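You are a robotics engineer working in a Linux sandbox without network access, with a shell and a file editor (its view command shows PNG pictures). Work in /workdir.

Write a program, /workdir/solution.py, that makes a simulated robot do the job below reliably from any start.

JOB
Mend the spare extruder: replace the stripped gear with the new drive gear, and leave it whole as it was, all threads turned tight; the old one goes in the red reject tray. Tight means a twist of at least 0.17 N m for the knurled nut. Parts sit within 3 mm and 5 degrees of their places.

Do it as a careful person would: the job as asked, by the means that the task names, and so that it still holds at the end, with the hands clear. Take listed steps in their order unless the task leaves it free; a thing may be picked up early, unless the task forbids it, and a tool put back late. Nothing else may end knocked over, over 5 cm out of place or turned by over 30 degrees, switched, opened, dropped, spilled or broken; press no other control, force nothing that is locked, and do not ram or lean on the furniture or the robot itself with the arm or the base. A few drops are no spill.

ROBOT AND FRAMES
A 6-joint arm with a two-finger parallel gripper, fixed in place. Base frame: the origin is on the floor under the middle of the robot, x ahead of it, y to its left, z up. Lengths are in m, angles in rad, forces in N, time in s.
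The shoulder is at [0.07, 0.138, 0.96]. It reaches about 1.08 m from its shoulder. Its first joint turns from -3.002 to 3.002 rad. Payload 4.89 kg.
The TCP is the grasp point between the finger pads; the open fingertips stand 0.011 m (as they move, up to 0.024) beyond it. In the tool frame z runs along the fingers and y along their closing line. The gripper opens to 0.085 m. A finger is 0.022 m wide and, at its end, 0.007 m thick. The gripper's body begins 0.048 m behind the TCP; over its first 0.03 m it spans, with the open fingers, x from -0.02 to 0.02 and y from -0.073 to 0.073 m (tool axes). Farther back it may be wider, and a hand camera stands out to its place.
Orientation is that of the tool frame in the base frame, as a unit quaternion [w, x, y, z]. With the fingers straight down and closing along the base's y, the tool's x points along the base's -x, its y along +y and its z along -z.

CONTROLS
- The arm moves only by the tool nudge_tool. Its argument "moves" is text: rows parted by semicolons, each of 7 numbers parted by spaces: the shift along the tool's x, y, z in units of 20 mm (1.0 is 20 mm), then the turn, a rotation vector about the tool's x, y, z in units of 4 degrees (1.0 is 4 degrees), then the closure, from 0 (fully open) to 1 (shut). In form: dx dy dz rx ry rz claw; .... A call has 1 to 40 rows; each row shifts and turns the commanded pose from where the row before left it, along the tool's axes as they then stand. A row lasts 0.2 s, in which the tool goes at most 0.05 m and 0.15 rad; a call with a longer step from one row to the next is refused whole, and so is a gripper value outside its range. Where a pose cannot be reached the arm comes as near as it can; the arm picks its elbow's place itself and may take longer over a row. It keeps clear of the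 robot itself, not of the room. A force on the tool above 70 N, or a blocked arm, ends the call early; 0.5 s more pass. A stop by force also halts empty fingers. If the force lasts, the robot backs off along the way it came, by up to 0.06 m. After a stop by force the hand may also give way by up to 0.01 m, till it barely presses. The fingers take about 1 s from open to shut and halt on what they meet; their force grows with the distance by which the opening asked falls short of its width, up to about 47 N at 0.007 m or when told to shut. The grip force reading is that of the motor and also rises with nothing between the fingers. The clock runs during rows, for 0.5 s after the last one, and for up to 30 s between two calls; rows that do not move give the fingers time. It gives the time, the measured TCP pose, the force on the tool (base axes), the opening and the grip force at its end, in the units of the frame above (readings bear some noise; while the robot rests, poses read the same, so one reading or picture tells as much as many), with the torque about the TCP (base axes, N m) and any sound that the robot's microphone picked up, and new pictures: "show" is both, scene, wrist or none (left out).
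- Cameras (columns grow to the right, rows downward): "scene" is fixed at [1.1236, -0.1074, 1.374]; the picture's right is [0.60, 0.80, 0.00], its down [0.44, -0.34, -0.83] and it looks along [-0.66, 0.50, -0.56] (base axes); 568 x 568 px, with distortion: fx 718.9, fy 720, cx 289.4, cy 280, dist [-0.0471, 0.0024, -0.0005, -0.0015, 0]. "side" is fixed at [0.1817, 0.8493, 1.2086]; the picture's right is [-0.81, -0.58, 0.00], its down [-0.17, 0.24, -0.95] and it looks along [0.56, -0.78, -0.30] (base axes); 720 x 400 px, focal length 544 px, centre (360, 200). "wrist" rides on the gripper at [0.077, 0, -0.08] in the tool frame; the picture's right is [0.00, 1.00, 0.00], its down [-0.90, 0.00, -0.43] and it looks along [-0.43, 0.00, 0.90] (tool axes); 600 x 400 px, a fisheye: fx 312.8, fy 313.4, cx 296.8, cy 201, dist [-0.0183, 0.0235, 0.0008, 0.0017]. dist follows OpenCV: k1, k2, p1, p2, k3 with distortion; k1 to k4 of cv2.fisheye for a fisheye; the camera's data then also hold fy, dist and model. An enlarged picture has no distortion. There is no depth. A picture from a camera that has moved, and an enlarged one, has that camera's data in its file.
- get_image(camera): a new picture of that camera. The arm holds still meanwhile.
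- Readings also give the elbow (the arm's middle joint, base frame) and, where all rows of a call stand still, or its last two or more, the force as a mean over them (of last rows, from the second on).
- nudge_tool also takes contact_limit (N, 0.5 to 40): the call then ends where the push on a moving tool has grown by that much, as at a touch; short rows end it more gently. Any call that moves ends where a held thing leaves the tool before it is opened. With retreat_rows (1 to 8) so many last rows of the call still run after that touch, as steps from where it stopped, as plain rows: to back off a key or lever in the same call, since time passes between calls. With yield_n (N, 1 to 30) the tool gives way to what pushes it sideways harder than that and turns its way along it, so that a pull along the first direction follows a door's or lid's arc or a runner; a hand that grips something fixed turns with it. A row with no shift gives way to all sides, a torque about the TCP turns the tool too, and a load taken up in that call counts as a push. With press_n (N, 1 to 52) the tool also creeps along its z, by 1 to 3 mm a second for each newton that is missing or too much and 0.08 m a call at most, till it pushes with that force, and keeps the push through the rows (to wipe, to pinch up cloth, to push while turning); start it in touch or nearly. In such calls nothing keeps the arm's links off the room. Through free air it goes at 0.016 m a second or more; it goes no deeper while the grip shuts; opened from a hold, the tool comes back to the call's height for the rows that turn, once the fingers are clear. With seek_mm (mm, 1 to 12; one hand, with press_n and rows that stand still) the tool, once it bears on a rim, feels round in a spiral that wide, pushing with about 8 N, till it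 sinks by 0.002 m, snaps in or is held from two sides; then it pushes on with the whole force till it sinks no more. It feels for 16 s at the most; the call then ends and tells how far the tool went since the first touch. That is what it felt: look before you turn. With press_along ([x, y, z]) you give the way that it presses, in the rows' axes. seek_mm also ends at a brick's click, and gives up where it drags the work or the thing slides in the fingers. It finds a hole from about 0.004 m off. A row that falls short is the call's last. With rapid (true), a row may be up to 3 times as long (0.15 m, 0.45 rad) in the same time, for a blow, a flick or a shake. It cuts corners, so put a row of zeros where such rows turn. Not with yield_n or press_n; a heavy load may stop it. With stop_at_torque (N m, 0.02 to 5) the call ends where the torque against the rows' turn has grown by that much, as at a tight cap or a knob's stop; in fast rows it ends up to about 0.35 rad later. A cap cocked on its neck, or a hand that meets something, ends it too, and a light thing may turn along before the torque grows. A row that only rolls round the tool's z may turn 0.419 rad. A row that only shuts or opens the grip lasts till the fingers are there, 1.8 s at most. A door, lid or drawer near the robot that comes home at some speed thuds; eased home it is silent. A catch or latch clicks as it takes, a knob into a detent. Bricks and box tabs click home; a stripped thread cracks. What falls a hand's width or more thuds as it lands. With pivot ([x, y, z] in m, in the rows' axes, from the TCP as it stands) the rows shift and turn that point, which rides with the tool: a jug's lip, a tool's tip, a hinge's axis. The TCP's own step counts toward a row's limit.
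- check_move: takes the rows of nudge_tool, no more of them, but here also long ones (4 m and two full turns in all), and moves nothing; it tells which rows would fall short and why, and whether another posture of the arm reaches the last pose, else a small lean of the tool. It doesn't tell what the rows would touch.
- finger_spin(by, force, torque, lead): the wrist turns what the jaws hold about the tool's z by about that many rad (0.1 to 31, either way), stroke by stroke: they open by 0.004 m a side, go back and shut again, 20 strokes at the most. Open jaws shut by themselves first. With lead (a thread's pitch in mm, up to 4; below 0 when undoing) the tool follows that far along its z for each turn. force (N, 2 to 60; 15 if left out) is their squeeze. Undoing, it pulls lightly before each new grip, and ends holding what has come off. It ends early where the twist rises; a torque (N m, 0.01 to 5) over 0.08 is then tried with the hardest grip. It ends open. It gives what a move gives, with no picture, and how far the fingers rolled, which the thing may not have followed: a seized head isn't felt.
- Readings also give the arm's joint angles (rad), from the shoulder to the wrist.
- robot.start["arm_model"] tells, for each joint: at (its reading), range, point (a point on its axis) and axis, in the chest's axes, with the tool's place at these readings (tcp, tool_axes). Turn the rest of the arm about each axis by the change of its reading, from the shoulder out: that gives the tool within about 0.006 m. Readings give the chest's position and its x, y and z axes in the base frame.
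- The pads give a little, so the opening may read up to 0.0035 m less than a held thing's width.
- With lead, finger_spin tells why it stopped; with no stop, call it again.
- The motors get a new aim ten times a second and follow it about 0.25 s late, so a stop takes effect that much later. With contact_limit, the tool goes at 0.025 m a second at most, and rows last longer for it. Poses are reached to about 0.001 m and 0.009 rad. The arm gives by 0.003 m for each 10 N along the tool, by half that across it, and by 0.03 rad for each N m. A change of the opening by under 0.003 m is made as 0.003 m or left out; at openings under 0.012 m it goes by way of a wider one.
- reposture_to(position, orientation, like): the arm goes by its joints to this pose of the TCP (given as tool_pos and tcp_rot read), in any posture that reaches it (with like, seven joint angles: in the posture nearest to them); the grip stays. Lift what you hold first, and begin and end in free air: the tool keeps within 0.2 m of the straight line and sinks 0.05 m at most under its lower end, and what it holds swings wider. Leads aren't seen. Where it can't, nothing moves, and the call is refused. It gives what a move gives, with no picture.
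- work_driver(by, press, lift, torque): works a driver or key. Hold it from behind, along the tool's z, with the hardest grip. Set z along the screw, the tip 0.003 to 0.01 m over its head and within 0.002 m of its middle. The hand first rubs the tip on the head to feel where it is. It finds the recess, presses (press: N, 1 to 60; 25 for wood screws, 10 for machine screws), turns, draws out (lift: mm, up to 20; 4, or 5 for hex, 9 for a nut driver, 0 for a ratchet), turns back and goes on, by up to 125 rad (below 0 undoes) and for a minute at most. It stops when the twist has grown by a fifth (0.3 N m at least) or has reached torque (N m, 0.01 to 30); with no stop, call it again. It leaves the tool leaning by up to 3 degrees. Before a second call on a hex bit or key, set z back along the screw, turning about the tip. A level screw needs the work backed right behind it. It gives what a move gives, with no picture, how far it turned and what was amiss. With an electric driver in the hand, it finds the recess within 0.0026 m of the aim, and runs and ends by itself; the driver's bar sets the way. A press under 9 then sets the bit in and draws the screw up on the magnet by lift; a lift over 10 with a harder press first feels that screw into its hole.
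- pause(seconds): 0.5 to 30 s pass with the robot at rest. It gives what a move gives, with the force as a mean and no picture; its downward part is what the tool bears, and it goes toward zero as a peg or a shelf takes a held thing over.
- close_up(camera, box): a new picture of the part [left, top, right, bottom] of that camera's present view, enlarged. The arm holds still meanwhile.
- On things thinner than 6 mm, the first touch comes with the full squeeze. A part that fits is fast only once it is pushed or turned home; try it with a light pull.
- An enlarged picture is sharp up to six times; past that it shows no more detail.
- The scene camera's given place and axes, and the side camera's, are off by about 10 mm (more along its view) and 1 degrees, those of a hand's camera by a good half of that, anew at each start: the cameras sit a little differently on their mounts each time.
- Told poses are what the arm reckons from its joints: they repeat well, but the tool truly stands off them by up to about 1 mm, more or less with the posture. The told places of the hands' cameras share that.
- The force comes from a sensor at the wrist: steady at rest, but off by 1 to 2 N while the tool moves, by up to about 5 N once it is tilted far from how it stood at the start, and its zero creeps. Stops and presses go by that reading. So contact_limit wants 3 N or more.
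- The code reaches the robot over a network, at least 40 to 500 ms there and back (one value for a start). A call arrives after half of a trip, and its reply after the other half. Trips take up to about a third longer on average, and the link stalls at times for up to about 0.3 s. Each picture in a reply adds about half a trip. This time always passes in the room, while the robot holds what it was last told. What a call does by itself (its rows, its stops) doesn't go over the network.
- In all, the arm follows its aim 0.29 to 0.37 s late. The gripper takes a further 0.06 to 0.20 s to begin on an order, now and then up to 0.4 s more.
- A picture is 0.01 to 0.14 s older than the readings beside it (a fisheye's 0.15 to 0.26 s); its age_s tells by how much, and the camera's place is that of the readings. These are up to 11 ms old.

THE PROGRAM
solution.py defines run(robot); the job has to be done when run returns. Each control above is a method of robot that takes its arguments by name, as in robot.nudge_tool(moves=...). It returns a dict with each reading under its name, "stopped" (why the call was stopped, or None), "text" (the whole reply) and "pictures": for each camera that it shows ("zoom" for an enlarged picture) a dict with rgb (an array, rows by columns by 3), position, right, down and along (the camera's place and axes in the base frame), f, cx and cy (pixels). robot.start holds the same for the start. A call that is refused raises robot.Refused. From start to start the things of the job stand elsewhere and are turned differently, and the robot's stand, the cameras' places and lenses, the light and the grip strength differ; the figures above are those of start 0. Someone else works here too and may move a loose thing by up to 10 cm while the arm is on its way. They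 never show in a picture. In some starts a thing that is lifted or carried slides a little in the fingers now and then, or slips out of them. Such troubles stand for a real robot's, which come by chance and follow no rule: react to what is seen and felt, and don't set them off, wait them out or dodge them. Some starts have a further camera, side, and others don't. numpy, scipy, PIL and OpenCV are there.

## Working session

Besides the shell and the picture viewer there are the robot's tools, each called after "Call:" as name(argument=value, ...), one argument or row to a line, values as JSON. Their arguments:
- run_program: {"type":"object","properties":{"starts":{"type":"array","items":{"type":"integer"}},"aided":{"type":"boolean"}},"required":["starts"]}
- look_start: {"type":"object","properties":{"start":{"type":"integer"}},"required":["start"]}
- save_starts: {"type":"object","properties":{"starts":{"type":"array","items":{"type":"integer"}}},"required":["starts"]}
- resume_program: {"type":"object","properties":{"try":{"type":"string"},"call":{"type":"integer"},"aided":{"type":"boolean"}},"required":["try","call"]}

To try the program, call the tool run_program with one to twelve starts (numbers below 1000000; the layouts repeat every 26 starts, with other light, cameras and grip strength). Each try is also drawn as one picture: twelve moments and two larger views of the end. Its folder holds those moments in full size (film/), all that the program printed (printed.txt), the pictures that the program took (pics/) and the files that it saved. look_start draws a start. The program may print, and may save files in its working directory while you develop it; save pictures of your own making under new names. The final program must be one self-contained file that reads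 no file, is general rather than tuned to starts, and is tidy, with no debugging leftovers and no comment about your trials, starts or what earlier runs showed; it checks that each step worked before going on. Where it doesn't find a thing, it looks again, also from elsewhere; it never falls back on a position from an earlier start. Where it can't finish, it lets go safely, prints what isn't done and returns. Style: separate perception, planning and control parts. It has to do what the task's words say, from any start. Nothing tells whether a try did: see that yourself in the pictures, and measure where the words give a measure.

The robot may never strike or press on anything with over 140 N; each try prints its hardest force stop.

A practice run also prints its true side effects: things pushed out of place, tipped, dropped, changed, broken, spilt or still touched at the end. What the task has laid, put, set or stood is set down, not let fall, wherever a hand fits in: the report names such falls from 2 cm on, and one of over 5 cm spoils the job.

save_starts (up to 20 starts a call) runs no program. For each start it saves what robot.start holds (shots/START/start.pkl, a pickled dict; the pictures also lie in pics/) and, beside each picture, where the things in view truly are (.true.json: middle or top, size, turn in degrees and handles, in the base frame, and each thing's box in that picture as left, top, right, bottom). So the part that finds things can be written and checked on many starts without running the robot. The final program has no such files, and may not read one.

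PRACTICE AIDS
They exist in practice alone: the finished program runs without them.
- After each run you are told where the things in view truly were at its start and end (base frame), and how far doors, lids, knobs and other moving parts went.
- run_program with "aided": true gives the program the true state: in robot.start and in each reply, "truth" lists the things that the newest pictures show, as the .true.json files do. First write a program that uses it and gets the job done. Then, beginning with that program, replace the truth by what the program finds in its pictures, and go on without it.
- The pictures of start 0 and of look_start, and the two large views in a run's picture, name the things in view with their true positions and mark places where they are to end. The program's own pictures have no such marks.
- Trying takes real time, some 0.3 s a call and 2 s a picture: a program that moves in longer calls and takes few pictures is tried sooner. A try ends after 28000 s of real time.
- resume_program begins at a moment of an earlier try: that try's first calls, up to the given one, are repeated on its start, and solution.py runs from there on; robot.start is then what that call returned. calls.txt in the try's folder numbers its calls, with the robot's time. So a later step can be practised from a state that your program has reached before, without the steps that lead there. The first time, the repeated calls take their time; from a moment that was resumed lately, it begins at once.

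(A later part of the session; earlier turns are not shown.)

```bash
cd /workdir && cat src/c_perception.py
```

```text
# ======================================================================================
# Perception
# ======================================================================================

FINGER_REACH = ([0, 0.017, 0.025, 0.042, 0.055, 0.068, 0.085],
                [0.0242, 0.0246, 0.0242, 0.0223, 0.0201, 0.0168, 0.0112])


def finger_reach(opening):
    """How far the fingertips stand beyond the TCP."""
    return float(np.interp(opening, *FINGER_REACH))


def finger_shape(opening):
    half, tip = opening / MM / 2, finger_reach(opening) / MM
    shape = Shape()
    for side in (1, -1):
        shape.solid(oblong(24, 9.5, 0, side * (half + 4)), tip - 40, tip + 1)
        shape.solid(oblong(24, 16, 0, side * (half + 12)), tip - 75, tip - 18)
    return shape


# Colours by the log ratios red/green (u) and green/blue (v), which shade hardly changes.
COLOURS = {
    "teal": lambda u, v: (u < -0.35) & (np.abs(v) < 0.3),
    "yellow": lambda u, v: (v > 0.65) & (u > 0) & (u < 0.45 * v),
    "orange": lambda u, v: (u > 0.45) & (v > 0.35) & (v < 2.2 * u),
    "red": lambda u, v: (u > 0.5) & (v < 0.2),
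}


class View:
    """One picture with its camera; `mount` corrects the told camera pose."""

    def __init__(self, picture, mount, tool=None, opening=0.0):
        self.rgb = picture["rgb"]
        self.size = np.array(self.rgb.shape[1::-1])
        self.told = Pose(np.array([picture[key] for key in ("right", "down", "along")]).T,
                         np.array(picture["position"]))
        self.pose = self.told @ mount
        self.focal = np.array([picture["f"], picture.get("fy", picture["f"])])
        self.centre = np.array([picture["cx"], picture["cy"]])
        self.fisheye = np.array(picture["dist"]) if picture.get("model") == "fisheye" else None
        self.tool = tool
        self.blockers = [(finger_shape(opening), tool)] if tool else []
        self.lab = cv2.cvtColor(self.rgb.astype(np.float32) / 255, cv2.COLOR_RGB2Lab)
        log = np.log(cv2.GaussianBlur(self.rgb.astype(np.float32), (0, 0), 1) + 8)
        self.chroma = log[..., :2] - log[..., 1:]
        self._slopes = {}

    def mask(self, colour):
        bright = self.lab[..., 0] > 8
        return (COLOURS[colour](self.chroma[..., 0], self.chroma[..., 1]) & bright).astype(np.uint8)

    def only(self, colour):
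        """This view with nothing in it but the patches of one colour."""
        plain = copy.copy(self)
        plain.lab, plain._slopes = np.dstack([self.mask(colour) * np.float32(50)] * 3), {}
        return plain

    def remount(self, mount):
        self.pose = self.told @ mount

    def _bend(self, angle):
        return 1 + np.polyval([*self.fisheye[::-1], 0], angle ** 2)

    def project(self, points):
        local = self.pose.inv(points)
        if self.fisheye is None:
            return local[..., :2] / np.maximum(local[..., 2:], 1e-6) * self.focal + self.centre
        angle = np.arctan2(norm(local[..., :2]), local[..., 2])[..., None]
        return unit(local[..., :2]) * angle * self._bend(angle) * self.focal + self.centre

    def ray(self, pixels):
        flat = (pixels - self.centre) / self.focal
        if self.fisheye is not None:
            angle = bent = norm(flat)[..., None]
            for _ in range(4):
                angle = bent / self._bend(angle)
            flat = unit(flat) * np.tan(np.minimum(angle, 1.5))
        return unit(np.concatenate([flat, np.ones_like(flat[..., :1])], -1) @ self.pose.R.T)

    def on_plane(self, pixels, height):
        rays = self.ray(pixels)
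        return self.pose.p + rays * ((height - self.pose.p[2]) / np.minimum(rays[..., 2:], -0.05))

    def inside(self, pixels, border=3):
        return ((pixels > border) & (pixels < self.size - 1 - border)).all(-1)

    def hidden(self, points, others=()):
        hidden = np.zeros(len(points), bool)
        for shape, pose in [*self.blockers, *others]:
            hidden |= shape.hides(pose.inv(points), pose.inv(self.pose.p))
        return hidden

    def visible(self, shape, pose, others=()):
        """Points and tangents of the shape's edges that this picture should show."""
        points, tangents, normals1, normals2 = shape.edges.transpose(1, 0, 2)
        to_eye = unit(pose.inv(self.pose.p) - points)
        a, b = (to_eye * normals1).sum(1), (to_eye * normals2).sum(1)
        facing = np.where(shape.outline_only, a * b < 0, np.maximum(a, b) > 0.1)
        points, tangents = pose(points[facing]), tangents[facing] @ pose.R.T
        shown = self.inside(self.project(points)) & ~self.hidden(points, [(shape, pose), *others])
        return points[shown], tangents[shown]

    def slopes(self, blur):
        """The colour gradient along columns and rows, at the nearest octave of blur (in pixels)."""
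        blur = 2 ** int(np.clip(round(np.log2(blur)), 0, 3))
        if blur not in self._slopes:
            smooth = cv2.GaussianBlur(self.lab, (0, 0), blur)
            self._slopes[blur] = [cv2.Sobel(smooth, -1, *axis, scale=blur / 8) for axis in ((1, 0), (0, 1))]
        return self._slopes[blur]

    def _across_and_along(self, pixels, directions, blur):
        """Strength of the colour change across and along the given directions."""
        dx, dy = (cv2.remap(slope, pixels.astype(np.float32), None, cv2.INTER_LINEAR)
                  for slope in self.slopes(blur))
        tx, ty = directions[..., :1], directions[..., 1:]
        return norm(dx * ty - dy * tx), norm(dx * tx + dy * ty)

    def _trace(self, points, tangents):
        pixels = self.project(points)
        scale = self.focal[0] / norm(points.mean(0) - self.pose.p)
        return pixels, unit(self.project(points + tangents * 1e-4) - pixels), scale

    def edges_near(self, points, tangents, reach):
        """For each edge point the nearest edge in the picture, as a plane through the eye.

        Gives the planes' normals, the points' distances from them and the edges' weights."""
        pixels, along, scale = self._trace(points, tangents)
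        across = along[:, ::-1] * [1, -1]
        step = max(reach * scale / 8, 0.35)
        steps = np.arange(-9, 10)
        line = pixels[:, None] + (steps * step)[:, None] * across[:, None]
        strength, skew = self._across_and_along(line, along[:, None], step)
        before, here, after = strength[:, :-2], strength[:, 1:-1], strength[:, 2:]
        merit = np.maximum(here - skew[:, 1:-1], 0) * (here >= before) * (here >= after)
        best = (np.sqrt(merit) * np.exp(-0.5 * (steps[1:-1] / 6) ** 2)).argmax(1)
        a, b, c, merit = (values[np.arange(len(best)), best] for values in (before, here, after, merit))
        offset = steps[1:-1][best] + np.clip(0.5 * (a - c) / np.minimum(a - 2 * b + c, -1e-6), -1, 1)
        hits = pixels + (offset * step)[:, None] * across
        normals = unit(np.cross(self.ray(hits), self.ray(hits + along)))
        return normals, ((points - self.pose.p) * normals).sum(1), merit / (merit + 1.0)

    def support(self, points, tangents, shifts, tolerance):
        """How well the picture bears out these edges (-1 to 1), for each shift of them."""
        _, along, scale = self._trace(points, tangents)
        across, skew = self._across_and_along(self.project(points + shifts[:, None]), along, tolerance * scale)
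        return ((across - skew) / (across + skew + 1.0)).mean(1)


@dataclass
class Patch:
    """A patch of colour, laid onto a level plane."""
    centre: np.ndarray
    yaw: float
    length: float
    width: float
    eye: np.ndarray


def patches(view, mask, height):
    mask = cv2.morphologyEx(mask, cv2.MORPH_CLOSE, np.ones((3, 3), np.uint8))
    found = []
    for contour in cv2.findContours(mask, cv2.RETR_EXTERNAL, cv2.CHAIN_APPROX_NONE)[0]:
        if cv2.contourArea(contour) >= 30:
            flat = view.on_plane(contour[:, 0].astype(float), height)[:, :2]
            centre, (a, b), angle = cv2.minAreaRect((flat / MM).astype(np.float32))
            found.append(Patch(np.r_[np.array(centre) * MM, height], (angle + 90 * (b > a)) * DEG,
                               max(a, b) * MM, min(a, b) * MM, view.pose.p))
    return found


def spot_extruder(view, bench):
    """The yellow cover that lies over a teal plate, as a patch; None if the view has none."""
    plates = [p for p in patches(view, view.mask("teal"), bench + 57 * MM) if 0.04 < p.length < 0.22]
    covers = [p for p in patches(view, view.mask("yellow"), bench + NUT_SEAT * MM) if 0.06 < p.length < 0.2
              and any(norm(p.centre[:2] - plate.centre[:2]) < 0.09 for plate in plates)]
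    return max(covers, key=lambda p: p.length, default=None)


def twists(turns=(), shifts=()):
    """The motions open to a fit, as columns of (rotation vector, shift)."""
    return np.array([*(np.r_[axis, 0, 0, 0] for axis in turns), *(np.r_[0, 0, 0, axis] for axis in shifts)]).T


SEEN, SURE = 0.36, 0.5      # scores from which a pose is believed, and from which none better is sought
FREE = twists(np.eye(3), np.eye(3))
SLIDING = twists([UP], [EX, EY])


def fit(shape, pose, views, freedom, reaches, others=(), mount=None, mount_freedom=None):
    """Move the pose, and the camera's mount if given, till the shape's edges lie on the pictures'."""
    for reach in reaches:
        pivot, rows = pose(shape.middle), []
        for view in views:
            if mount:
                view.remount(mount)
            points, tangents = view.visible(shape, pose, others)
            if len(points) < 10:
                continue
            normals, misses, weights = view.edges_near(points, tangents, reach * MM)
            slopes = np.c_[np.cross(points - pivot, normals), normals] @ freedom
            if mount:
                camera = np.c_[np.cross(points - view.pose.p, normals) @ view.pose.R, normals @ view.pose.R]
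                slopes = np.c_[slopes, -camera @ mount_freedom]
            rows.append((slopes, misses, weights))
        if not rows:
            break
        slopes, misses, weights = (np.concatenate(column) for column in zip(*rows))
        damping = np.diag(1e-3 * (slopes ** 2).mean(0) + 1e-7)
        step = np.zeros(slopes.shape[1])
        for _ in range(5):
            trust = weights / (1 + ((misses + slopes @ step) / (0.3 * reach * MM)) ** 2) ** 2
            step = -np.linalg.solve(slopes.T @ (slopes * trust[:, None]) + damping, slopes.T @ (trust * misses))
        twist = freedom @ step[:freedom.shape[1]]
        pose = Pose(rot(twist[:3]), pivot + twist[3:]) @ pose.shifted(-pivot)
        if mount:
            twist = mount_freedom @ step[freedom.shape[1]:]
            mount = mount @ Pose(rot(twist[:3]), twist[3:])
    return (pose, mount) if mount else pose


def score(shape, pose, views, others=()):
    """How well the worst of the views bears out the pose."""
    scores = []
    for view in views:
        points, tangents = view.visible(shape, pose, others)
        scores.append(view.support(points, tangents, np.zeros((1, 3)), 0.3 * MM)[0] if len(points) >= 25 else 0)
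    return min(scores)


def best_pose(shape, guesses, shifts, tolerance, views, freedom, others=()):
    """Try each guess at each shift, fit the most promising ones, and give the best with its score."""
    ranked = []
    for guess in guesses:
        total = np.zeros(len(shifts))
        for view in views:
            points, tangents = view.visible(shape, guess, others)
            if len(points) >= 25:
                few = np.linspace(0, len(points) - 1, min(len(points), 80)).astype(int)
                total += view.support(points[few], tangents[few], shifts, tolerance)
        ranked.append((total.max(), guess.shifted(shifts[total.argmax()])))
    ranked.sort(key=lambda entry: -entry[0])
    reaches = np.maximum(np.array([2, 1.5, 1, 0.7, 0.5, 0, 0]) * tolerance / MM, 0.7)
    fitted = [fit(shape, pose, views, freedom, reaches, others) for _, pose in ranked[:6]]
    return max(((pose, score(shape, pose, views, others)) for pose in fitted), key=lambda entry: entry[1])


def spins(kind, pose, step=10 * DEG):
    """A round part's pose at each turn about its own axis that looks different."""
    return [pose @ level(yaw=a) for a in np.arange(0, kind.symmetry - 1e-6, step)] if kind.round else [pose]


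def cube(half, step, half_z=None):
    def axis(extent):
        return np.arange(-round(extent / step), round(extent / step) + 1) * step
    return grid(axis(half), axis(half), axis(half if half_z is None else half_z))


def track(kind, pose, views, others):
    """The pose of a part that still rests about where it was, with its score."""
    return best_pose(kind.shape, spins(kind, pose), cube(4 * MM, MM, 0), MM, views, SLIDING, others)


def attitudes(kind, roll, yaw):
    """The ways in which a part may lie at this tilt; a long one lies near the given yaw."""
    if kind.round:
        bearings = [0] if roll in (0, 180) else np.arange(0, 360, 45 if roll < 30 else 20) * DEG
        return [pose for bearing in bearings
                for pose in spins(kind, level(yaw=bearing) @ Pose(rot(EX * roll * DEG), np.zeros(3)), 15 * DEG)]
    pitches = (0, 7, -7, 15, -15, 25, -25) if kind.jaws else (0,)
    return [Pose(rot(UP * (yaw + turn * DEG)) @ rot(EY * pitch * DEG) @ rot(EX * side * DEG), np.zeros(3))
            for turn in (0, 4, -4, 8, -8) for pitch in pitches for side in {roll % 360, -roll % 360}]


def locate(kind, near, yaw, views, others):
    """The pose of a part that lies anyhow with its middle near the given point, with its score."""
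    best = None, 0.0
    for roll in kind.rolls:
        guesses = [pose.shifted(near - pose(kind.shape.middle)) for pose in attitudes(kind, roll, yaw)]
        found = best_pose(kind.shape, guesses, cube(12 * MM, 3 * MM), 2 * MM, views, FREE, others)
        best = max(best, found, key=lambda entry: entry[1])
        if best[1] > SURE:
            break
    return best


def locate_in_hand(kind, expected, view):
    """The pose of a held part, which may have slid or tipped between the pads, with its score."""
    x, y, z = view.tool.R.T
    spin = [expected.R[:, 2]] if kind.round else []
    guesses = spins(kind, expected)
    firm = best_pose(kind.shape, guesses, np.zeros((1, 3)), 0.7 * MM, [view], twists(spin, [x, y]))
    pivot = expected(kind.shape.middle)
    guesses = [Pose(rot(y * tip), pivot) @ pose.shifted(-pivot)
               for tip in np.arange(-35, 36, 5) * DEG for pose in guesses]
    shifts = grid(*[np.arange(-10, 10.1, 2) * MM] * 2) @ [x, z]
    slid = best_pose(kind.shape, guesses, shifts, 1.5 * MM, [view], twists([*spin, y], [x, y, z]))
    say('  in hand: firm', np.round(view.tool.R.T @ (firm[0].p - expected.p) / MM, 2), '%.2f' % firm[1], 'slid', np.round(view.tool.R.T @ (slid[0](kind.shape.middle) - pivot) / MM, 2), 'tip %.1f' % (np.cross(expected.R[:, 2], slid[0].R[:, 2]) @ y / DEG), '%.2f' % slid[1])  #DEV
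    return firm if abs((firm[0].p - expected.p) @ x) < 0.7 * MM and firm[1] > slid[1] - 0.03 else slid


def has_colour(part, pose, view):
    """Whether the picture shows the part's colour at this pose; tells the two gears apart."""
    outline = cv2.convexHull(view.project(pose(part.shape.skin)).astype(np.int32))
    inside = cv2.fillConvexPoly(np.zeros(view.rgb.shape[:2], np.uint8), outline, 1) > 0
    share = view.mask(part.colour or "orange")[inside].sum() / max(inside.sum(), 1)
    return share > 0.08 if part.colour else share < 0.3


def assembly(frame):
    """The closed extruder's loose parts, as things that hide others."""
    nuts = [(NUT.shape, frame @ level([x * MM, 0, NUT_SEAT * MM])) for x in (-STUD_X, STUD_X)]
    return [(GEAR.shape, frame @ level(UP * GEAR_SEAT * MM)), *nuts,
            (COVER.shape, frame @ level(UP * COVER_SEAT * MM))]


def calibrate(views, cover_patch):
    """The frame's pose and the camera's mount, from views of the closed extruder at several yaws."""
    cover, mount = level(cover_patch.centre - UP * 7 * MM, cover_patch.yaw), level()
    upright = twists([UP], np.eye(3))
    sideways = twists(shifts=[EX, unit(np.cross(EX, views[0].told.R.T @ views[0].tool.R[:, 2]))])
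    outline = Shape(3).prism(oblong(144, 28), 0, 7)
    cover, mount = fit(outline, cover, [view.only("yellow") for view in views], upright,
                       (16, 16, 12, 10, 8, 6, 4, 3), (), mount, sideways)
    frame = cover @ level(-UP * COVER_SEAT * MM)
    return fit(FRAME.shape, frame, views, upright, (5, 4, 3, 3, 2, 2, 1.5, 1, 1), assembly(frame), mount,
               np.c_[twists(np.eye(3)), sideways])


def triangulate(sightings):
    """The point nearest to the lines of sight of patches seen from several places."""
    across = [np.eye(3) - np.outer(*[unit(p.centre - p.eye)] * 2) for p in sightings]
    return np.linalg.solve(sum(across), sum(a @ p.eye for a, p in zip(across, sightings)))


class Bench:
    """The bench top: where it is bare, and how high the unnamed things on it may stand."""
    CELL, HALF, LAYER, LAYERS = 0.005, 0.55, 0.01, 27

    def __init__(self, views, centre):
        self.z = centre[2]
        self.origin = centre[:2] - self.HALF
        steps = np.arange(0, 2 * self.HALF, self.CELL)
        self.cells = (self.origin + grid(steps, steps)).reshape(len(steps), len(steps), 2)
        self.wood = self._wood_colour(views, centre)
        self.empty = np.zeros((self.LAYERS, len(steps), len(steps)), bool)
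        for view in views:
            self._carve(view)
        self.bare = ndimage.binary_opening(self.empty[0], iterations=2)
        hull = cv2.convexHull(cv2.findNonZero(self.bare.astype(np.uint8)))
        self.extent = cv2.fillConvexPoly(np.zeros(self.bare.shape, np.uint8), hull, 1) > 0
        heights = np.cumprod(~self.empty, 0).sum(0) * self.LAYER * self.extent
        self.heights = ndimage.grey_dilation(ndimage.grey_opening(heights, 2), 5)

    @staticmethod
    def _wood_colour(views, centre):
        samples = []
        for view in views:
            pixels = view.project(centre + cube(0.2, 0.01, 0))
            columns, rows = pixels[view.inside(pixels)].astype(int).T
            samples.append(view.chroma[rows, columns])
        samples = np.vstack(samples)
        return np.median(samples[((samples > 0.04) & (samples < 0.5)).all(1)], 0)

    def wood_mask(self, view):
        u, v = np.moveaxis(view.chroma - self.wood, -1, 0)
        like = (u + v > -0.17) & (u + v < 0.45) & (np.abs(u - v) < 0.17) & (view.lab[..., 0] > 25)
        return ndimage.binary_opening(like, iterations=2)

    def _carve(self, view):
        """Whatever lies between the camera and bare wood is empty."""
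        wood = ndimage.binary_erosion(self.wood_mask(view))
        for layer, empty in enumerate(self.empty):
            heights = np.full(empty.shape, self.z + layer * self.LAYER)
            pixels = view.project(np.dstack([self.cells, heights]))
            inside = view.inside(pixels)
            columns, rows = pixels[inside].round().astype(int).T
            empty[inside] |= wood[rows, columns]

    def read(self, layer, points):
        index = np.clip(((points[..., :2] - self.origin) / self.CELL).round().astype(int), 0, len(layer) - 1)
        return layer[index[..., 0], index[..., 1]]

    def under(self, points, margin):
        """The cells under the outline of these points, widened by the margin."""
        corners = ((points[:, :2] - self.origin) / self.CELL).round().astype(np.int32)
        inside = cv2.fillConvexPoly(np.zeros(self.bare.shape, np.uint8), cv2.convexHull(corners[:, ::-1].copy()), 1)
        return ndimage.distance_transform_edt(inside == 0) * self.CELL <= margin

    def explain(self, part):
        """Leave a thing that has been recognised to its own, exact shape."""
        self.heights[self.under(part.pose(part.shape.skin), 0.025)] = 0


def sightings(part, views, near, room):
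    """Points, each with a yaw, at which wide views show something like the part; the nearest first."""
    size = np.ptp(part.shape.skin[:, 0]) if part.kind is not FRAME else 0.144
    found = []
    for view in views:
        mask = view.mask(part.colour) if part.colour else (~room.bench.wood_mask(view)).astype(np.uint8)
        for patch in patches(view, mask, room.bench.z + part.shape.middle[2]):
            if 0.6 * size < patch.length < 1.7 * size:
                found.append((norm(patch.centre - near) + 3 * abs(patch.length - size), patch))
    places = []
    for _, patch in sorted(found, key=lambda entry: entry[0]):
        if all(norm(patch.centre - point) > 0.025 for point, _ in places):
            places.append((patch.centre, patch.yaw))
    return places[:3]


class Camera:
    """Takes the hand camera's pictures."""

    def __init__(self, robot, hand):
        self.robot, self.hand = robot, hand
        self.mount = level()
        first = View(robot.start["pictures"]["wrist"], self.mount)
        self.on_tool, self.lens = hand.measured.pose.inv @ first.told, first

    def _view(self, picture, of_load=False):
        view = View(picture, self.mount, self.hand.measured.pose, self.hand.opening)
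        if self.hand.load and not of_load:
            view.blockers.append((self.hand.load.shape, view.tool @ self.hand.hold))
        return view

    def wide(self):
        return self._view(self.robot.get_image(camera="wrist")["pictures"]["wrist"])

    def close(self, point, radius, of_load=False):
        self.lens.pose = self.hand.measured.pose @ self.on_tool @ self.mount
        half = self.lens.focal[0] * np.arctan(radius / norm(point - self.lens.pose.p))
        half = np.clip(half, 50, self.lens.size.min() / 2 - 1)
        centre = np.clip(self.lens.project(point), half, self.lens.size - half)
        box = [int(value) for value in (*(centre - half), *(centre + half))]
        return self._view(self.robot.close_up(camera="wrist", box=box)["pictures"]["zoom"], of_load)
```

```bash
cd /workdir && cat src/d_planning.py
```

```text
# ======================================================================================
# Planning
# ======================================================================================

DOWN = np.diag([-1.0, 1.0, -1.0])
ARM_AXIS = np.array([0.06, 0.0, 0.96])      # the first joint's axis, at the shoulder's height
ARM_LENGTH, ARM_OFFSET, WRIST_LENGTH, HAND_LENGTH = 0.817, 0.134, 0.1, 0.242
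ROLL_RANGE = 167 * DEG
CLEARANCE = 8 * MM
JAW_PLAY = 10 * MM                          # how much wider than the part the fingers open


def bearing(point):
    """The first joint's angle when the wrist is over this point."""
    x, y, _ = point - ARM_AXIS
    return np.arctan2(y, x) - np.arcsin(min(ARM_OFFSET / np.hypot(x, y), 1))


def outward(point):
    return unit((point - ARM_AXIS) * [1, 1, 0])


@dataclass(frozen=True, eq=False)
class Aim:
    """A pose of the tool as place, yaw (counted as the wrist winds) and lean off the vertical."""
    p: np.ndarray
    yaw: float
    lean: np.ndarray = field(default_factory=lambda: np.zeros(3))

    @staticmethod
    def of(pose):
        axis = np.cross(-UP, pose.R[:, 2])
        lean = unit(axis) * np.arctan2(norm(axis), -pose.R[2, 2])
        ahead = bearing(pose.p - HAND_LENGTH * pose.R[:, 2])
        return Aim(pose.p, ahead + wrap(Pose(rot(-lean) @ pose.R @ DOWN, pose.p).yaw - ahead), lean)

    def pose(self):
        return Pose(rot(self.lean) @ rot(UP * self.yaw) @ DOWN, self.p)

    def shifted(self, shift):
        return Aim(self.p + shift, self.yaw, self.lean)

    def turned(self, angle, about):
        """Turned about the vertical through a point."""
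        turn = rot(UP * angle)
        return Aim(about + turn @ (self.p - about), self.yaw + angle, turn @ self.lean)

    def blend(self, other, t):
        return Aim(self.p + t * (other.p - self.p), self.yaw + t * (other.yaw - self.yaw),
                   self.lean + t * (other.lean - self.lean))

    def angle_to(self, other):
        return abs(other.yaw - self.yaw) + norm(other.lean - self.lean)

    def wrist(self):
        """The middles of the two wrist housings."""
        outer = self.p - HAND_LENGTH * self.pose.R[:, 2]
        sideways = heading(bearing(outer) + np.pi / 2)
        return outer, outer + WRIST_LENGTH * unit(np.cross(sideways, self.pose.R[:, 2]))

    @property
    def slack(self):
        """How much farther the arm could stretch."""
        return ARM_LENGTH - np.sqrt(max(norm(self.wrist[1] - ARM_AXIS) ** 2 - ARM_OFFSET ** 2, 0))

    @property
    def reachable(self):
        winding = abs(self.yaw - bearing(self.wrist[0])) + 0.35 * norm(self.lean)
        return self.slack > 4 * MM and winding < ROLL_RANGE

    def drawn_in(self):
        """Moved towards the robot as far as it takes to be within reach."""
        aim = self
        for _ in range(20):
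            if aim.slack < 6 * MM:
                aim = aim.shifted(outward(aim.p) * (aim.slack - 8 * MM))
        return aim


@functools.lru_cache(maxsize=None)
def _hand_points(opening):
    half, tip = opening / 2, finger_reach(opening * MM) / MM
    outline = [(11, half, tip), (11, half + 7, tip), (11, half + 7.5, tip - 11), (11, half + 9, tip - 22),
               (13, half + 16, tip - 32), (15, half + 24, tip - 44), (20, half + 33, -45), (22, half + 33, -78)]
    fingers = [(x * reach, side * y, z) for reach, y, z in outline for x in (-1, -0.5, 0, 0.5, 1) for side in (1, -1)]
    body = [(*point, z) for z in (-80, -110, -140, -170, -200) for point in circle(48)[::5]]
    camera = grid([50, 78, 104], [-24, 0, 24], [-62, -95, -125])
    box = grid([-70], [-30, 0, 30], [-76, -105, -135])
    return np.vstack([fingers, grid([-20, 0, 20], [-20, 0, 20], [-46]), body, camera, box]) * MM


def hand_points(opening):
    """Points on the outside of the hand, in the tool's frame."""
    return _hand_points(round(opening / MM))


HOUSING = 0.065 * unit(grid(*[[-1, 0, 1]] * 3))


class Room:
    """All that the hand has to keep clear of."""

    def __init__(self, bench, parts):
        self.bench, self.parts = bench, parts

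    @property
    def placed(self):
        return [part for part in self.parts if part.pose]

    def others(self, part):
        return [(other.shape, other.pose) for other in self.placed if other is not part]

    def depth(self, points):
        """How deep each point lies in the bench or a known part; negative in free air."""
        depth = self.bench.z - points[:, 2]
        for part in self.placed:
            near = norm(points - part.middle) < part.shape.radius + 0.02
            if near.any():
                depth[near] = np.maximum(depth[near], part.shape.depth(part.pose.inv(points[near])))
        return depth

    def risk(self, aim, points, margin=CLEARANCE):
        """A cost for coming close to things with these points of the tool; infinite where the aim is impossible."""
        if not aim.reachable:
            return np.inf
        points = np.vstack([aim.pose(points), *(centre + HOUSING for centre in aim.wrist)])
        depth = self.depth(points).max()
        if depth > 0:
            return np.inf
        heights = self.bench.read(self.bench.heights, points)
        clutter = np.clip(self.bench.z + heights + margin - points[:, 2], 0, 0.03)[heights > 0]
        return 10 * max(depth + margin, 0) + 5 * clutter.max(initial=0) + clutter.sum()

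    def first_hit(self, eye, point):
        """Where the line of sight through a point first meets the bench or a known part."""
        line = eye + np.arange(0.05, 1.2, 0.002)[:, None] * unit(point - eye)
        return line[np.argmax(self.depth(line) > 0)]


def cheapest(options, penalty, what):
    """The option with the least cost plus penalty; the penalties are worked out only as needed."""
    best, least = None, np.inf
    for cost, option in sorted(options, key=lambda entry: entry[0]):
        if cost >= least:
            break
        cost += penalty(option)
        if cost < least:
            best, least = option, cost
    if best is None:
        raise Trouble(f"no way to {what}")
    return best


def plan_path(start, goal, points, room):
    """Waypoints of a short, low way that keeps the given points of the tool clear of things."""
    def legs(path):
        return zip([start, *path], path)

    def risk(path):
        total = 0
        for a, b in legs(path):
            count = int(max(norm(b.p - a.p) / 0.01, a.angle_to(b) / 0.15))
            total += sum(min(room.risk(a.blend(b, (i + 0.5) / count), points), 50) for i in range(count))
        return total

    paths = []
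    rises = (0, 0.015, 0.035, 0.06, 0.1, 0.15, 0.22)
    for first, last in itertools.product(rises, rises):
        a, b = start.shifted(UP * first).drawn_in(), goal.shifted(UP * last).drawn_in()
        ends = ([a] if first else []), ([b] if last else []) + [goal]
        middle = a.blend(b, 0.5)
        paths += [ends[0] + via + ends[1] for via in ([], [middle.shifted(-0.12 * outward(middle.p))])]
    return cheapest([(sum(norm(b.p - a.p) for a, b in legs(path)), path) for path in paths], risk, "travel")


def survey_aims(centre):
    """High poses from which the wide lens sees the bench around a point from several sides."""
    out = outward(centre)
    left, base = np.cross(UP, out), centre - 0.09 * out + UP * 0.29
    stations = ((-0.14, 85), (0.12, 85), (0.14, 0), (-0.12, 0), (-0.08, -85), (0.14, -85))
    return [Aim(base + left * side, bearing(centre) + turn * DEG).drawn_in() for side, turn in stations]


def plan_view(target, distance, yaw, points, room, unlike=None):
    """A pose that points the hand at a target, near the given yaw, and seeing it from another side than `unlike`."""
    def eye(aim):
        return unit(aim.pose([0.077, 0, -0.08]) - target)

    options = []
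    for lean, turn, back in itertools.product((0, 12, 25, 40), np.arange(-180, 181, 20) * DEG, (0, 0.05, 0.1)):
        aim = Aim(target, yaw + turn, np.cross(-UP, outward(target)) * lean * DEG)
        aim = aim.shifted(-aim.pose.R[:, 2] * (distance + back))
        if unlike is None or eye(aim) @ eye(unlike) < np.cos(24 * DEG):
            options.append((0.05 * abs(turn) + 0.2 * lean * DEG + 2 * back, aim))
    return cheapest(options, lambda aim: room.risk(aim, points), "look at the place")


def best_attitude(kind, hold, width):
    """How to tilt a held part to set it down as nearly upright as the hand allows.

    Gives the tilt that is left, the part's rotation, and how far the fingers then reach below it."""
    axis = unit(hold.R[1] * [1, 1, 0]) if kind.round else EX
    tilts = np.array(sorted(range(-175, 181, 5), key=abs)) * DEG
    downs = np.outer(np.cos(tilts), -UP) + np.outer(np.sin(tilts), np.cross(axis, UP))
    foot = (kind.shape.skin @ downs.T).max(0)
    fall = (hold.inv(hand_points(width + JAW_PLAY)) @ downs.T).max(0) - foot
    allowed = np.where((tilts == 0) | kind.round, -0.4 * MM, 9 * MM)
    possible = (fall < allowed) & (downs @ hold.R[2] > np.cos(68 * DEG))
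    wrong = np.minimum(np.abs(tilts), np.pi - np.abs(tilts)) if kind.scrap else np.abs(tilts)
    best = np.argmin(np.where(possible, wrong, np.inf))
    return (wrong[best] if possible[best] else np.inf), rot(axis * tilts[best]), max(fall[best], 0)


@dataclass(frozen=True, eq=False)
class Grasp:
    hold: Pose      # the part in the tool's frame
    width: float
    cost: float

    @property
    def opening(self):
        return self.width + JAW_PLAY


@functools.lru_cache(maxsize=None)
def grasps(kind):
    """All ways to take a part. Square and deep ones, and ones that set it upright, cost least."""
    found = []
    for jaw, side, swing in itertools.product(kind.jaws, (1, -1), np.arange(-180, 180, 10) * DEG):
        width, y = jaw.width * MM, side * np.array(jaw.axis, float)
        z = rot(y * swing) @ (EY if y[2] else -UP)
        axes = np.array([np.cross(y, z), y, z])
        for across, deeper in itertools.product((0, 4, -4, 7, -7), (0, 3, 6, -2)):
            on_pad = np.array([across * MM, 0, finger_reach(width) - (jaw.depth + deeper) * MM])
            hold = Pose(axes, on_pad - axes @ jaw.point * MM)
            if jaw.depth + deeper < 2 or kind.shape.depth(hold.inv(hand_points(width + MM))).max() > -0.2 * MM:
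                continue
            cost = (best_attitude(kind, hold, width)[0] + 0.15 * np.arccos(abs(z[2])) + 0.01 * abs(across)
                    + 0.01 * abs(deeper) + 0.03 * (deeper < 0) + 0.03 * kind.jaws.index(jaw))
            turns = np.arange(0, 180, 15) * DEG if kind.round else [0]
            found += [Grasp(hold @ level(yaw=turn), width, cost) for turn in turns if np.isfinite(cost)]
    return found


def squared(part):
    """The part's pose; a round one's is spun so that its x axis is level."""
    if not part.kind.round:
        return part.pose
    z = part.pose.R[:, 2]
    x = unit(np.cross(UP, z)) if abs(z[2]) < 0.99 else unit(EX - z * z[0])
    return Pose(np.c_[x, np.cross(z, x), z], part.pose.p)


HOVER = 0.03


def backed_off(aim, distance=HOVER):
    return aim.shifted(-aim.pose.R[:, 2] * distance)


def plan_grasp(part, room, yaw):
    """The best grasp for a part as it lies, with the tool's aim."""
    pose, options = squared(part), []
    for grasp in grasps(part.kind):
        R = pose.R @ grasp.hold.R.T
        if R[2, 2] < -np.cos(62 * DEG):
            turn = abs(wrap(np.arctan2(-R[0, 1], R[1, 1]) - yaw))
            options.append((grasp.cost + 0.1 * np.arccos(min(-R[2, 2], 1)) + 0.02 * turn, grasp))

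    def risk(grasp):
        aim = Aim.of(pose @ grasp.hold.inv)
        total = room.risk(aim, np.vstack([hand_points(grasp.opening), hand_points(grasp.width + MM)]), 2 * MM)
        for distance in (HOVER, HOVER / 2):
            if np.isfinite(total):
                total += room.risk(backed_off(aim, distance), hand_points(grasp.opening), 2 * MM)
        return total if aim.shifted(UP * 0.02).reachable else np.inf

    grasp = cheapest(options, risk, f"take the {part.name}")
    return grasp, Aim.of(pose @ grasp.hold.inv)


def plan_placing(part, hold, goals, rise, opening, room, yaw):
    """Of the (cost, pose) goals for a held part the best, with the tool's aim. A round part may be spun."""
    options = []
    for cost, goal in goals:
        aim = Aim.of(goal @ hold.inv)
        turns = yaw - aim.yaw + np.arange(-180, 180, 15) * DEG if part.kind.round else [0]
        for turn in turns:
            options.append((cost + 0.03 * abs(aim.yaw + turn - yaw), (aim, turn, goal(part.shape.middle))))

    def spun(option):
        aim, turn, centre = option
        return Aim.of(aim.turned(turn, centre).pose)

    def risk(option):
        aim = spun(option)
        return sum(room.risk(aim.shifted(UP * height), hand_points(opening), 2 * MM) for height in (MM, rise))

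    return spun(cheapest(options, risk, f"put the {part.name} down"))


def resting(part, attitude, point):
    """The pose in which a part with this attitude stands on a point."""
    skin = part.shape.skin @ attitude.T
    return Pose(attitude, point - (attitude @ part.shape.middle) * [1, 1, 0] - UP * skin[:, 2].min())


def free_space(room, without=()):
    """For each cell of the bench, the distance to the nearest thing or edge."""
    bare = room.bench.bare.copy()
    for part in room.placed:
        if part not in without:
            bare &= ~room.bench.under(part.pose(part.shape.skin), 0)
    return ndimage.distance_transform_edt(bare) * Bench.CELL


def parking_goals(part, attitude, near, room):
    """(Cost, pose) for bare places near a point, away from things and from the bench's edge."""
    bench, space = room.bench, free_space(room)
    inland = ndimage.distance_transform_edt(bench.extent) * Bench.CELL
    spots = np.c_[bench.cells[::3, ::3][space[::3, ::3] > 0.028], np.zeros(np.sum(space[::3, ::3] > 0.028))]
    spots[:, 2] = bench.z
    goals = []
    for yaw in [0] if part.kind.round else np.arange(0, 360, 20) * DEG:
        pose = resting(part, rot(UP * yaw) @ attitude, np.zeros(3))
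        footprints = spots[:, None] + pose(part.shape.skin)
        room_left, margin = bench.read(space, footprints).min(1), bench.read(inland, footprints).min(1)
        costs = (norm((spots - near)[:, :2]) + 4 * np.maximum(0.045 - room_left, 0)
                 + 2 * np.maximum(0.11 - margin, 0))
        goals += [(cost, pose.shifted(spot)) for cost, spot, left in zip(costs, spots, room_left) if left > 0.016]
    goals = (goal for goal in sorted(goals, key=lambda entry: entry[0])
             if Aim(goal[1].p + UP * 0.14, 0).slack > 0.02)
    return list(itertools.islice(goals, 60 if part.kind.round else 300))


def nut_aim(frame, stud, tips, yaw):
    """Straight over a stud, with the fingertips this far above the cover."""
    return Aim(frame(stud.p) + UP * (tips + finger_reach(NUT.jaws[0].width * MM)), yaw)


def across_yaw(frame, stud, low, high):
    """The yaw between two offsets from the arm's bearing at which the jaws close most nearly across the cover."""
    ahead = bearing(frame(stud.p))
    yaws = ahead + np.arange(low, high + 1e-6, DEG)
    return yaws[np.argmin(np.abs(wrap(yaws - frame.yaw, np.pi)) + 1e-3 * np.abs(yaws - ahead))]


def plan_slide(frame, studs, riders, room):
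    """The shortest slide over bare bench that brings both nuts well within reach."""
    def slack(shift):
        return min(nut_aim(frame.pose.shifted(shift), stud, 0.027, 0).slack for stud in studs)

    if slack(np.zeros(3)) > 8 * MM:
        return None
    inward = np.arctan2(*-outward(frame.pose.p)[1::-1])
    shifts = [heading(inward + turn) * length for turn in np.arange(-70, 71, 10) * DEG
              for length in np.arange(0.01, 0.15, 0.005)]
    options = [(norm(shift), shift) for shift in shifts if slack(shift) > 14 * MM]
    return cheapest(options, lambda shift: slide_risk(frame, shift, riders, room), "bring the extruder within reach")


def slide_risk(frame, shift, riders, room):
    """A cost for the share of the ground swept by the extruder that is not known to be bare."""
    bench, skin = room.bench, frame.pose(frame.shape.skin)
    swept = bench.under(np.vstack([skin, skin + shift]), 0.005) & ~bench.under(skin, 0.015)
    return 0.002 * np.sum(swept & (free_space(room, [frame, *riders]) == 0))


def plan_handle(frame, shift, room, yaw):
    """Where to hold the closed extruder by its cover for a slide."""
    height = (COVER_SEAT - 4) * MM + finger_reach(28 * MM)
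    options = []
    for x, side, lean in itertools.product((0, 0.015, -0.015, 0.03, -0.03), (0, np.pi), (0, 10 * DEG)):
        aim = Aim.of(Aim(frame([x, 0, height]), frame.yaw + side, np.cross(-UP, outward(frame.p)) * lean).pose)
        options.append((3 * abs(x) + 2 * lean + 0.02 * abs(aim.yaw - yaw), aim))

    def risk(aim):
        stations = (aim, backed_off(aim), backed_off(aim).shifted(shift))
        return sum(room.risk(station, hand_points(0.042), 2 * MM) for station in stations)

    return cheapest(options, risk, "take hold of the extruder")


def stroke_tips(height):
    """How far above the cover the fingertips go for a nut at this height: deep, yet passing the cover's blocks."""
    return max(height + 1.5 * MM, 6.3 * MM)
```

```bash
cd /workdir && cat src/e_control.py src/z_dev.py
```

```text
# ======================================================================================
# Control
# ======================================================================================

FULL_OPENING = 0.085


class Hand:
    """Queues rows of motion, runs them, and keeps track of the commanded pose and of what is held."""

    def __init__(self, robot):
        self.robot, self.reading = robot, robot.start
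        self.aim, self.claw, self.rows = self.measured, 0.0, []
        self.load = self.hold = None

    @property
    def measured(self):
        w, x, y, z = self.reading["tcp_rot"]
        return Aim.of(Pose(Rotation.from_quat([x, y, z, w]).as_matrix(), np.array(self.reading["tool_pos"])))

    @property
    def opening(self):
        return self.reading["gripper_width"]

    @property
    def points(self):
        """The outside of the hand and of its load, in the tool's frame."""
        if self.load:
            return np.vstack([hand_points(self.opening), self.hold(self.load.shape.skin)])
        return hand_points(FULL_OPENING * (1 - self.claw))

    def _row(self, aim):
        step = self.aim.pose.inv @ aim.pose
        self.rows.append((self.aim, aim, [*step.p / 0.02, *rotvec(step.R) / (4 * DEG), self.claw]))
        self.aim = aim

    def to(self, goal, step=0.025, turn=0.14):
        start = self.aim
        count = int(np.ceil(max(norm(goal.p - start.p) / step, start.angle_to(goal) / turn, 1e-6)))
        for i in range(1, count + 1):
            self._row(start.blend(goal, i / count))
        return self

    def by(self, shift, step=0.025):
        return self.to(self.aim.shifted(shift), step)

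    def roll(self, angle, turn=0.41):
        """Turn about the tool's own z; positive is anticlockwise from above."""
        return self.to(replace(self.aim, yaw=self.aim.yaw + angle), turn=turn)

    def swing(self, angle, about):
        """Turn about the vertical through a point."""
        count = int(np.ceil(abs(angle) / 0.14))
        for _ in range(count):
            self._row(self.aim.turned(angle / count, about))
        return self

    def jaws(self, opening):
        claw = float(np.clip(1 - opening / FULL_OPENING, 0, 1))
        if claw != self.claw:
            self.claw = claw
            self._row(self.aim)
        return self

    def wait(self, rows=2):
        for _ in range(rows):
            self._row(self.aim)
        return self

    def run(self, **guards):
        """Run the queued rows. True if one of the guards (contact, torque) ended them."""
        rows, self.rows = self.rows, []
        for first in range(0, len(rows), 40):
            batch = rows[first:first + 40]
            moves = "; ".join(" ".join(f"{value:.5f}" for value in row) for _, _, row in batch)
            try:
                self.reading = self.robot.nudge_tool(moves=moves, **guards)
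            except self.robot.Refused as refusal:
                self.aim = batch[0][0]
                raise Trouble(f"the robot refused a move: {refusal}") from refusal
            say('    run', len(batch), guards or '', self.reading['time_s'], self.reading['tool_pos'], 'e', np.round((self.measured.p - self.aim.p) / MM, 1), 'yaw %.1f' % (self.measured.yaw / DEG), 'F', self.reading['ft_force'], 'Tz', self.reading['torque'][2], 'w', self.opening, self.reading['finger_force'], self.reading['stopped'] or '', low=1)  #DEV
            if self.reading["stopped"]:
                return self._stopped(self.reading["stopped"], batch, guards)
        return False

    def _stopped(self, why, batch, guards):
        self.aim = self.measured
        row = re.search(r"row (\d+)", why)
        if row and "on the row" in why:
            start, end, _ = batch[int(row.group(1)) - 1]
            line = end.p - start.p
            self.aim = start.blend(end, (self.measured.p - start.p) @ line / max(line @ line, 1e-12))
        if "left the tool" in why:
            raise Dropped(why)
        if not guards:
            raise Trouble(f"the arm was stopped: {why}")
        return True

    def follow(self, path, step):
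        """Go through free air along the waypoints and come to rest on the last one."""
        for waypoint in path:
            self.to(waypoint, step).wait(1)
        self.wait(1).run()
        goal, reached = path[-1], self.measured
        if norm(goal.p - reached.p) > 0.01 or goal.angle_to(reached) > 0.08:
            raise Trouble("the arm did not get where it was sent")
        if norm(goal.p - reached.p) > 0.7 * MM or goal.angle_to(reached) > 0.5 * DEG:
            self.aim = reached
            self.to(goal).wait().run()

    def feel(self, goal, force, step=MM):
        """Creep towards a pose; True if something is met on the way."""
        return self.to(goal, step).run(contact_limit=force)

    def ease(self):
        """Stop pressing down."""
        return self.by(UP * max(self.measured.p[2] - self.aim.p[2], 0))

    def squeeze(self, width):
        """Shut the fingers and check that they halt on a thing of this width."""
        self.jaws(0).wait(1).run()
        if abs(self.opening - width) > 4 * MM:
            raise Trouble(f"the fingers closed to {self.opening / MM:.0f} mm instead of {width / MM:.0f} mm")


import pickle as _pickle, os as _os
_LOG = {'robot': None, 'views': [], 'truth': None, 'n': 0, 'calls': 0}
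NAMES = {'extruder': 'spare extruder', 'reject tray': 'red reject tray', 'first knurled nut': 'knurled nut', 'second knurled nut': 'knurled nut'}
class Logged:
    def __init__(s, robot):
        s._r = robot; s.start = robot.start; s.Refused = robot.Refused; s.last = robot.start; _LOG['robot'] = s
    def __getattr__(s, name):
        def call(**k):
            o = getattr(s._r, name)(**k); _LOG['calls'] += 1
            if 'tool_pos' in o: s.last = o
            for l in o['text'].split('\n'):
                if 'heard' in l: say('  HEARD', [x for x in l.split('|') if 'heard' in x])
            if o.get('pictures'):
                _LOG['truth'] = o.get('truth')
                for cam, p in o['pictures'].items():
                    _LOG['views'].append(dict(call=_LOG['calls'], cam=cam, pic={a: b for a, b in p.items() if a != 'rgb'}, tool={a: s.last[a] for a in ('tool_pos', 'tcp_rot', 'gripper_width')}, truth=o.get('truth')))
                _pickle.dump(_LOG['views'], open('views.pkl', 'wb'))
            return o
        return call
def say(*a, low=0, truth=None):
    r = _LOG['robot']; extra = ''
    if truth:
        part, pose, view, others = truth
        T = [t for t in _LOG['truth'] or [] if t['name'] == NAMES.get(part.name, part.name)]
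        c = pose(part.shape.middle)
        if T:
            t = min(T, key=lambda t: norm(np.array(t.get('centre', t.get('top'))) - c))
            extra = 'true-seen %s tilt %s yaw %s' % (np.round((np.array(t.get('centre', t.get('top'))) - c) / MM, 1), t.get('tilt'), t.get('yaw'))
        im = np.ascontiguousarray(view.rgb).copy(); X, Tn = view.visible(part.shape, pose, others)
        if len(X) > 3:
            N, res, w = view.edges_near(X, Tn, 0.8 * MM)
            for u, rr, gg in zip(view.project(X), res, w): cv2.circle(im, tuple(int(k) for k in np.round(u * 16)), 20, (0, 255, 0) if abs(rr) < 0.3 * MM and gg > 0.4 else (255, 0, 255), -1, cv2.LINE_AA, 4)
        cv2.putText(im, '%d %s %s' % (_LOG['calls'], a[0].strip(), a[-1]), (5, 22), 0, 0.7, (0, 0, 255), 2)
        cv2.imwrite('fit%03d.jpg' % _LOG['calls'], im[..., ::-1])
    print('[%d %s]' % (_LOG['calls'], r.last['time_s'] if r else ''), *a, extra, flush=True)
```

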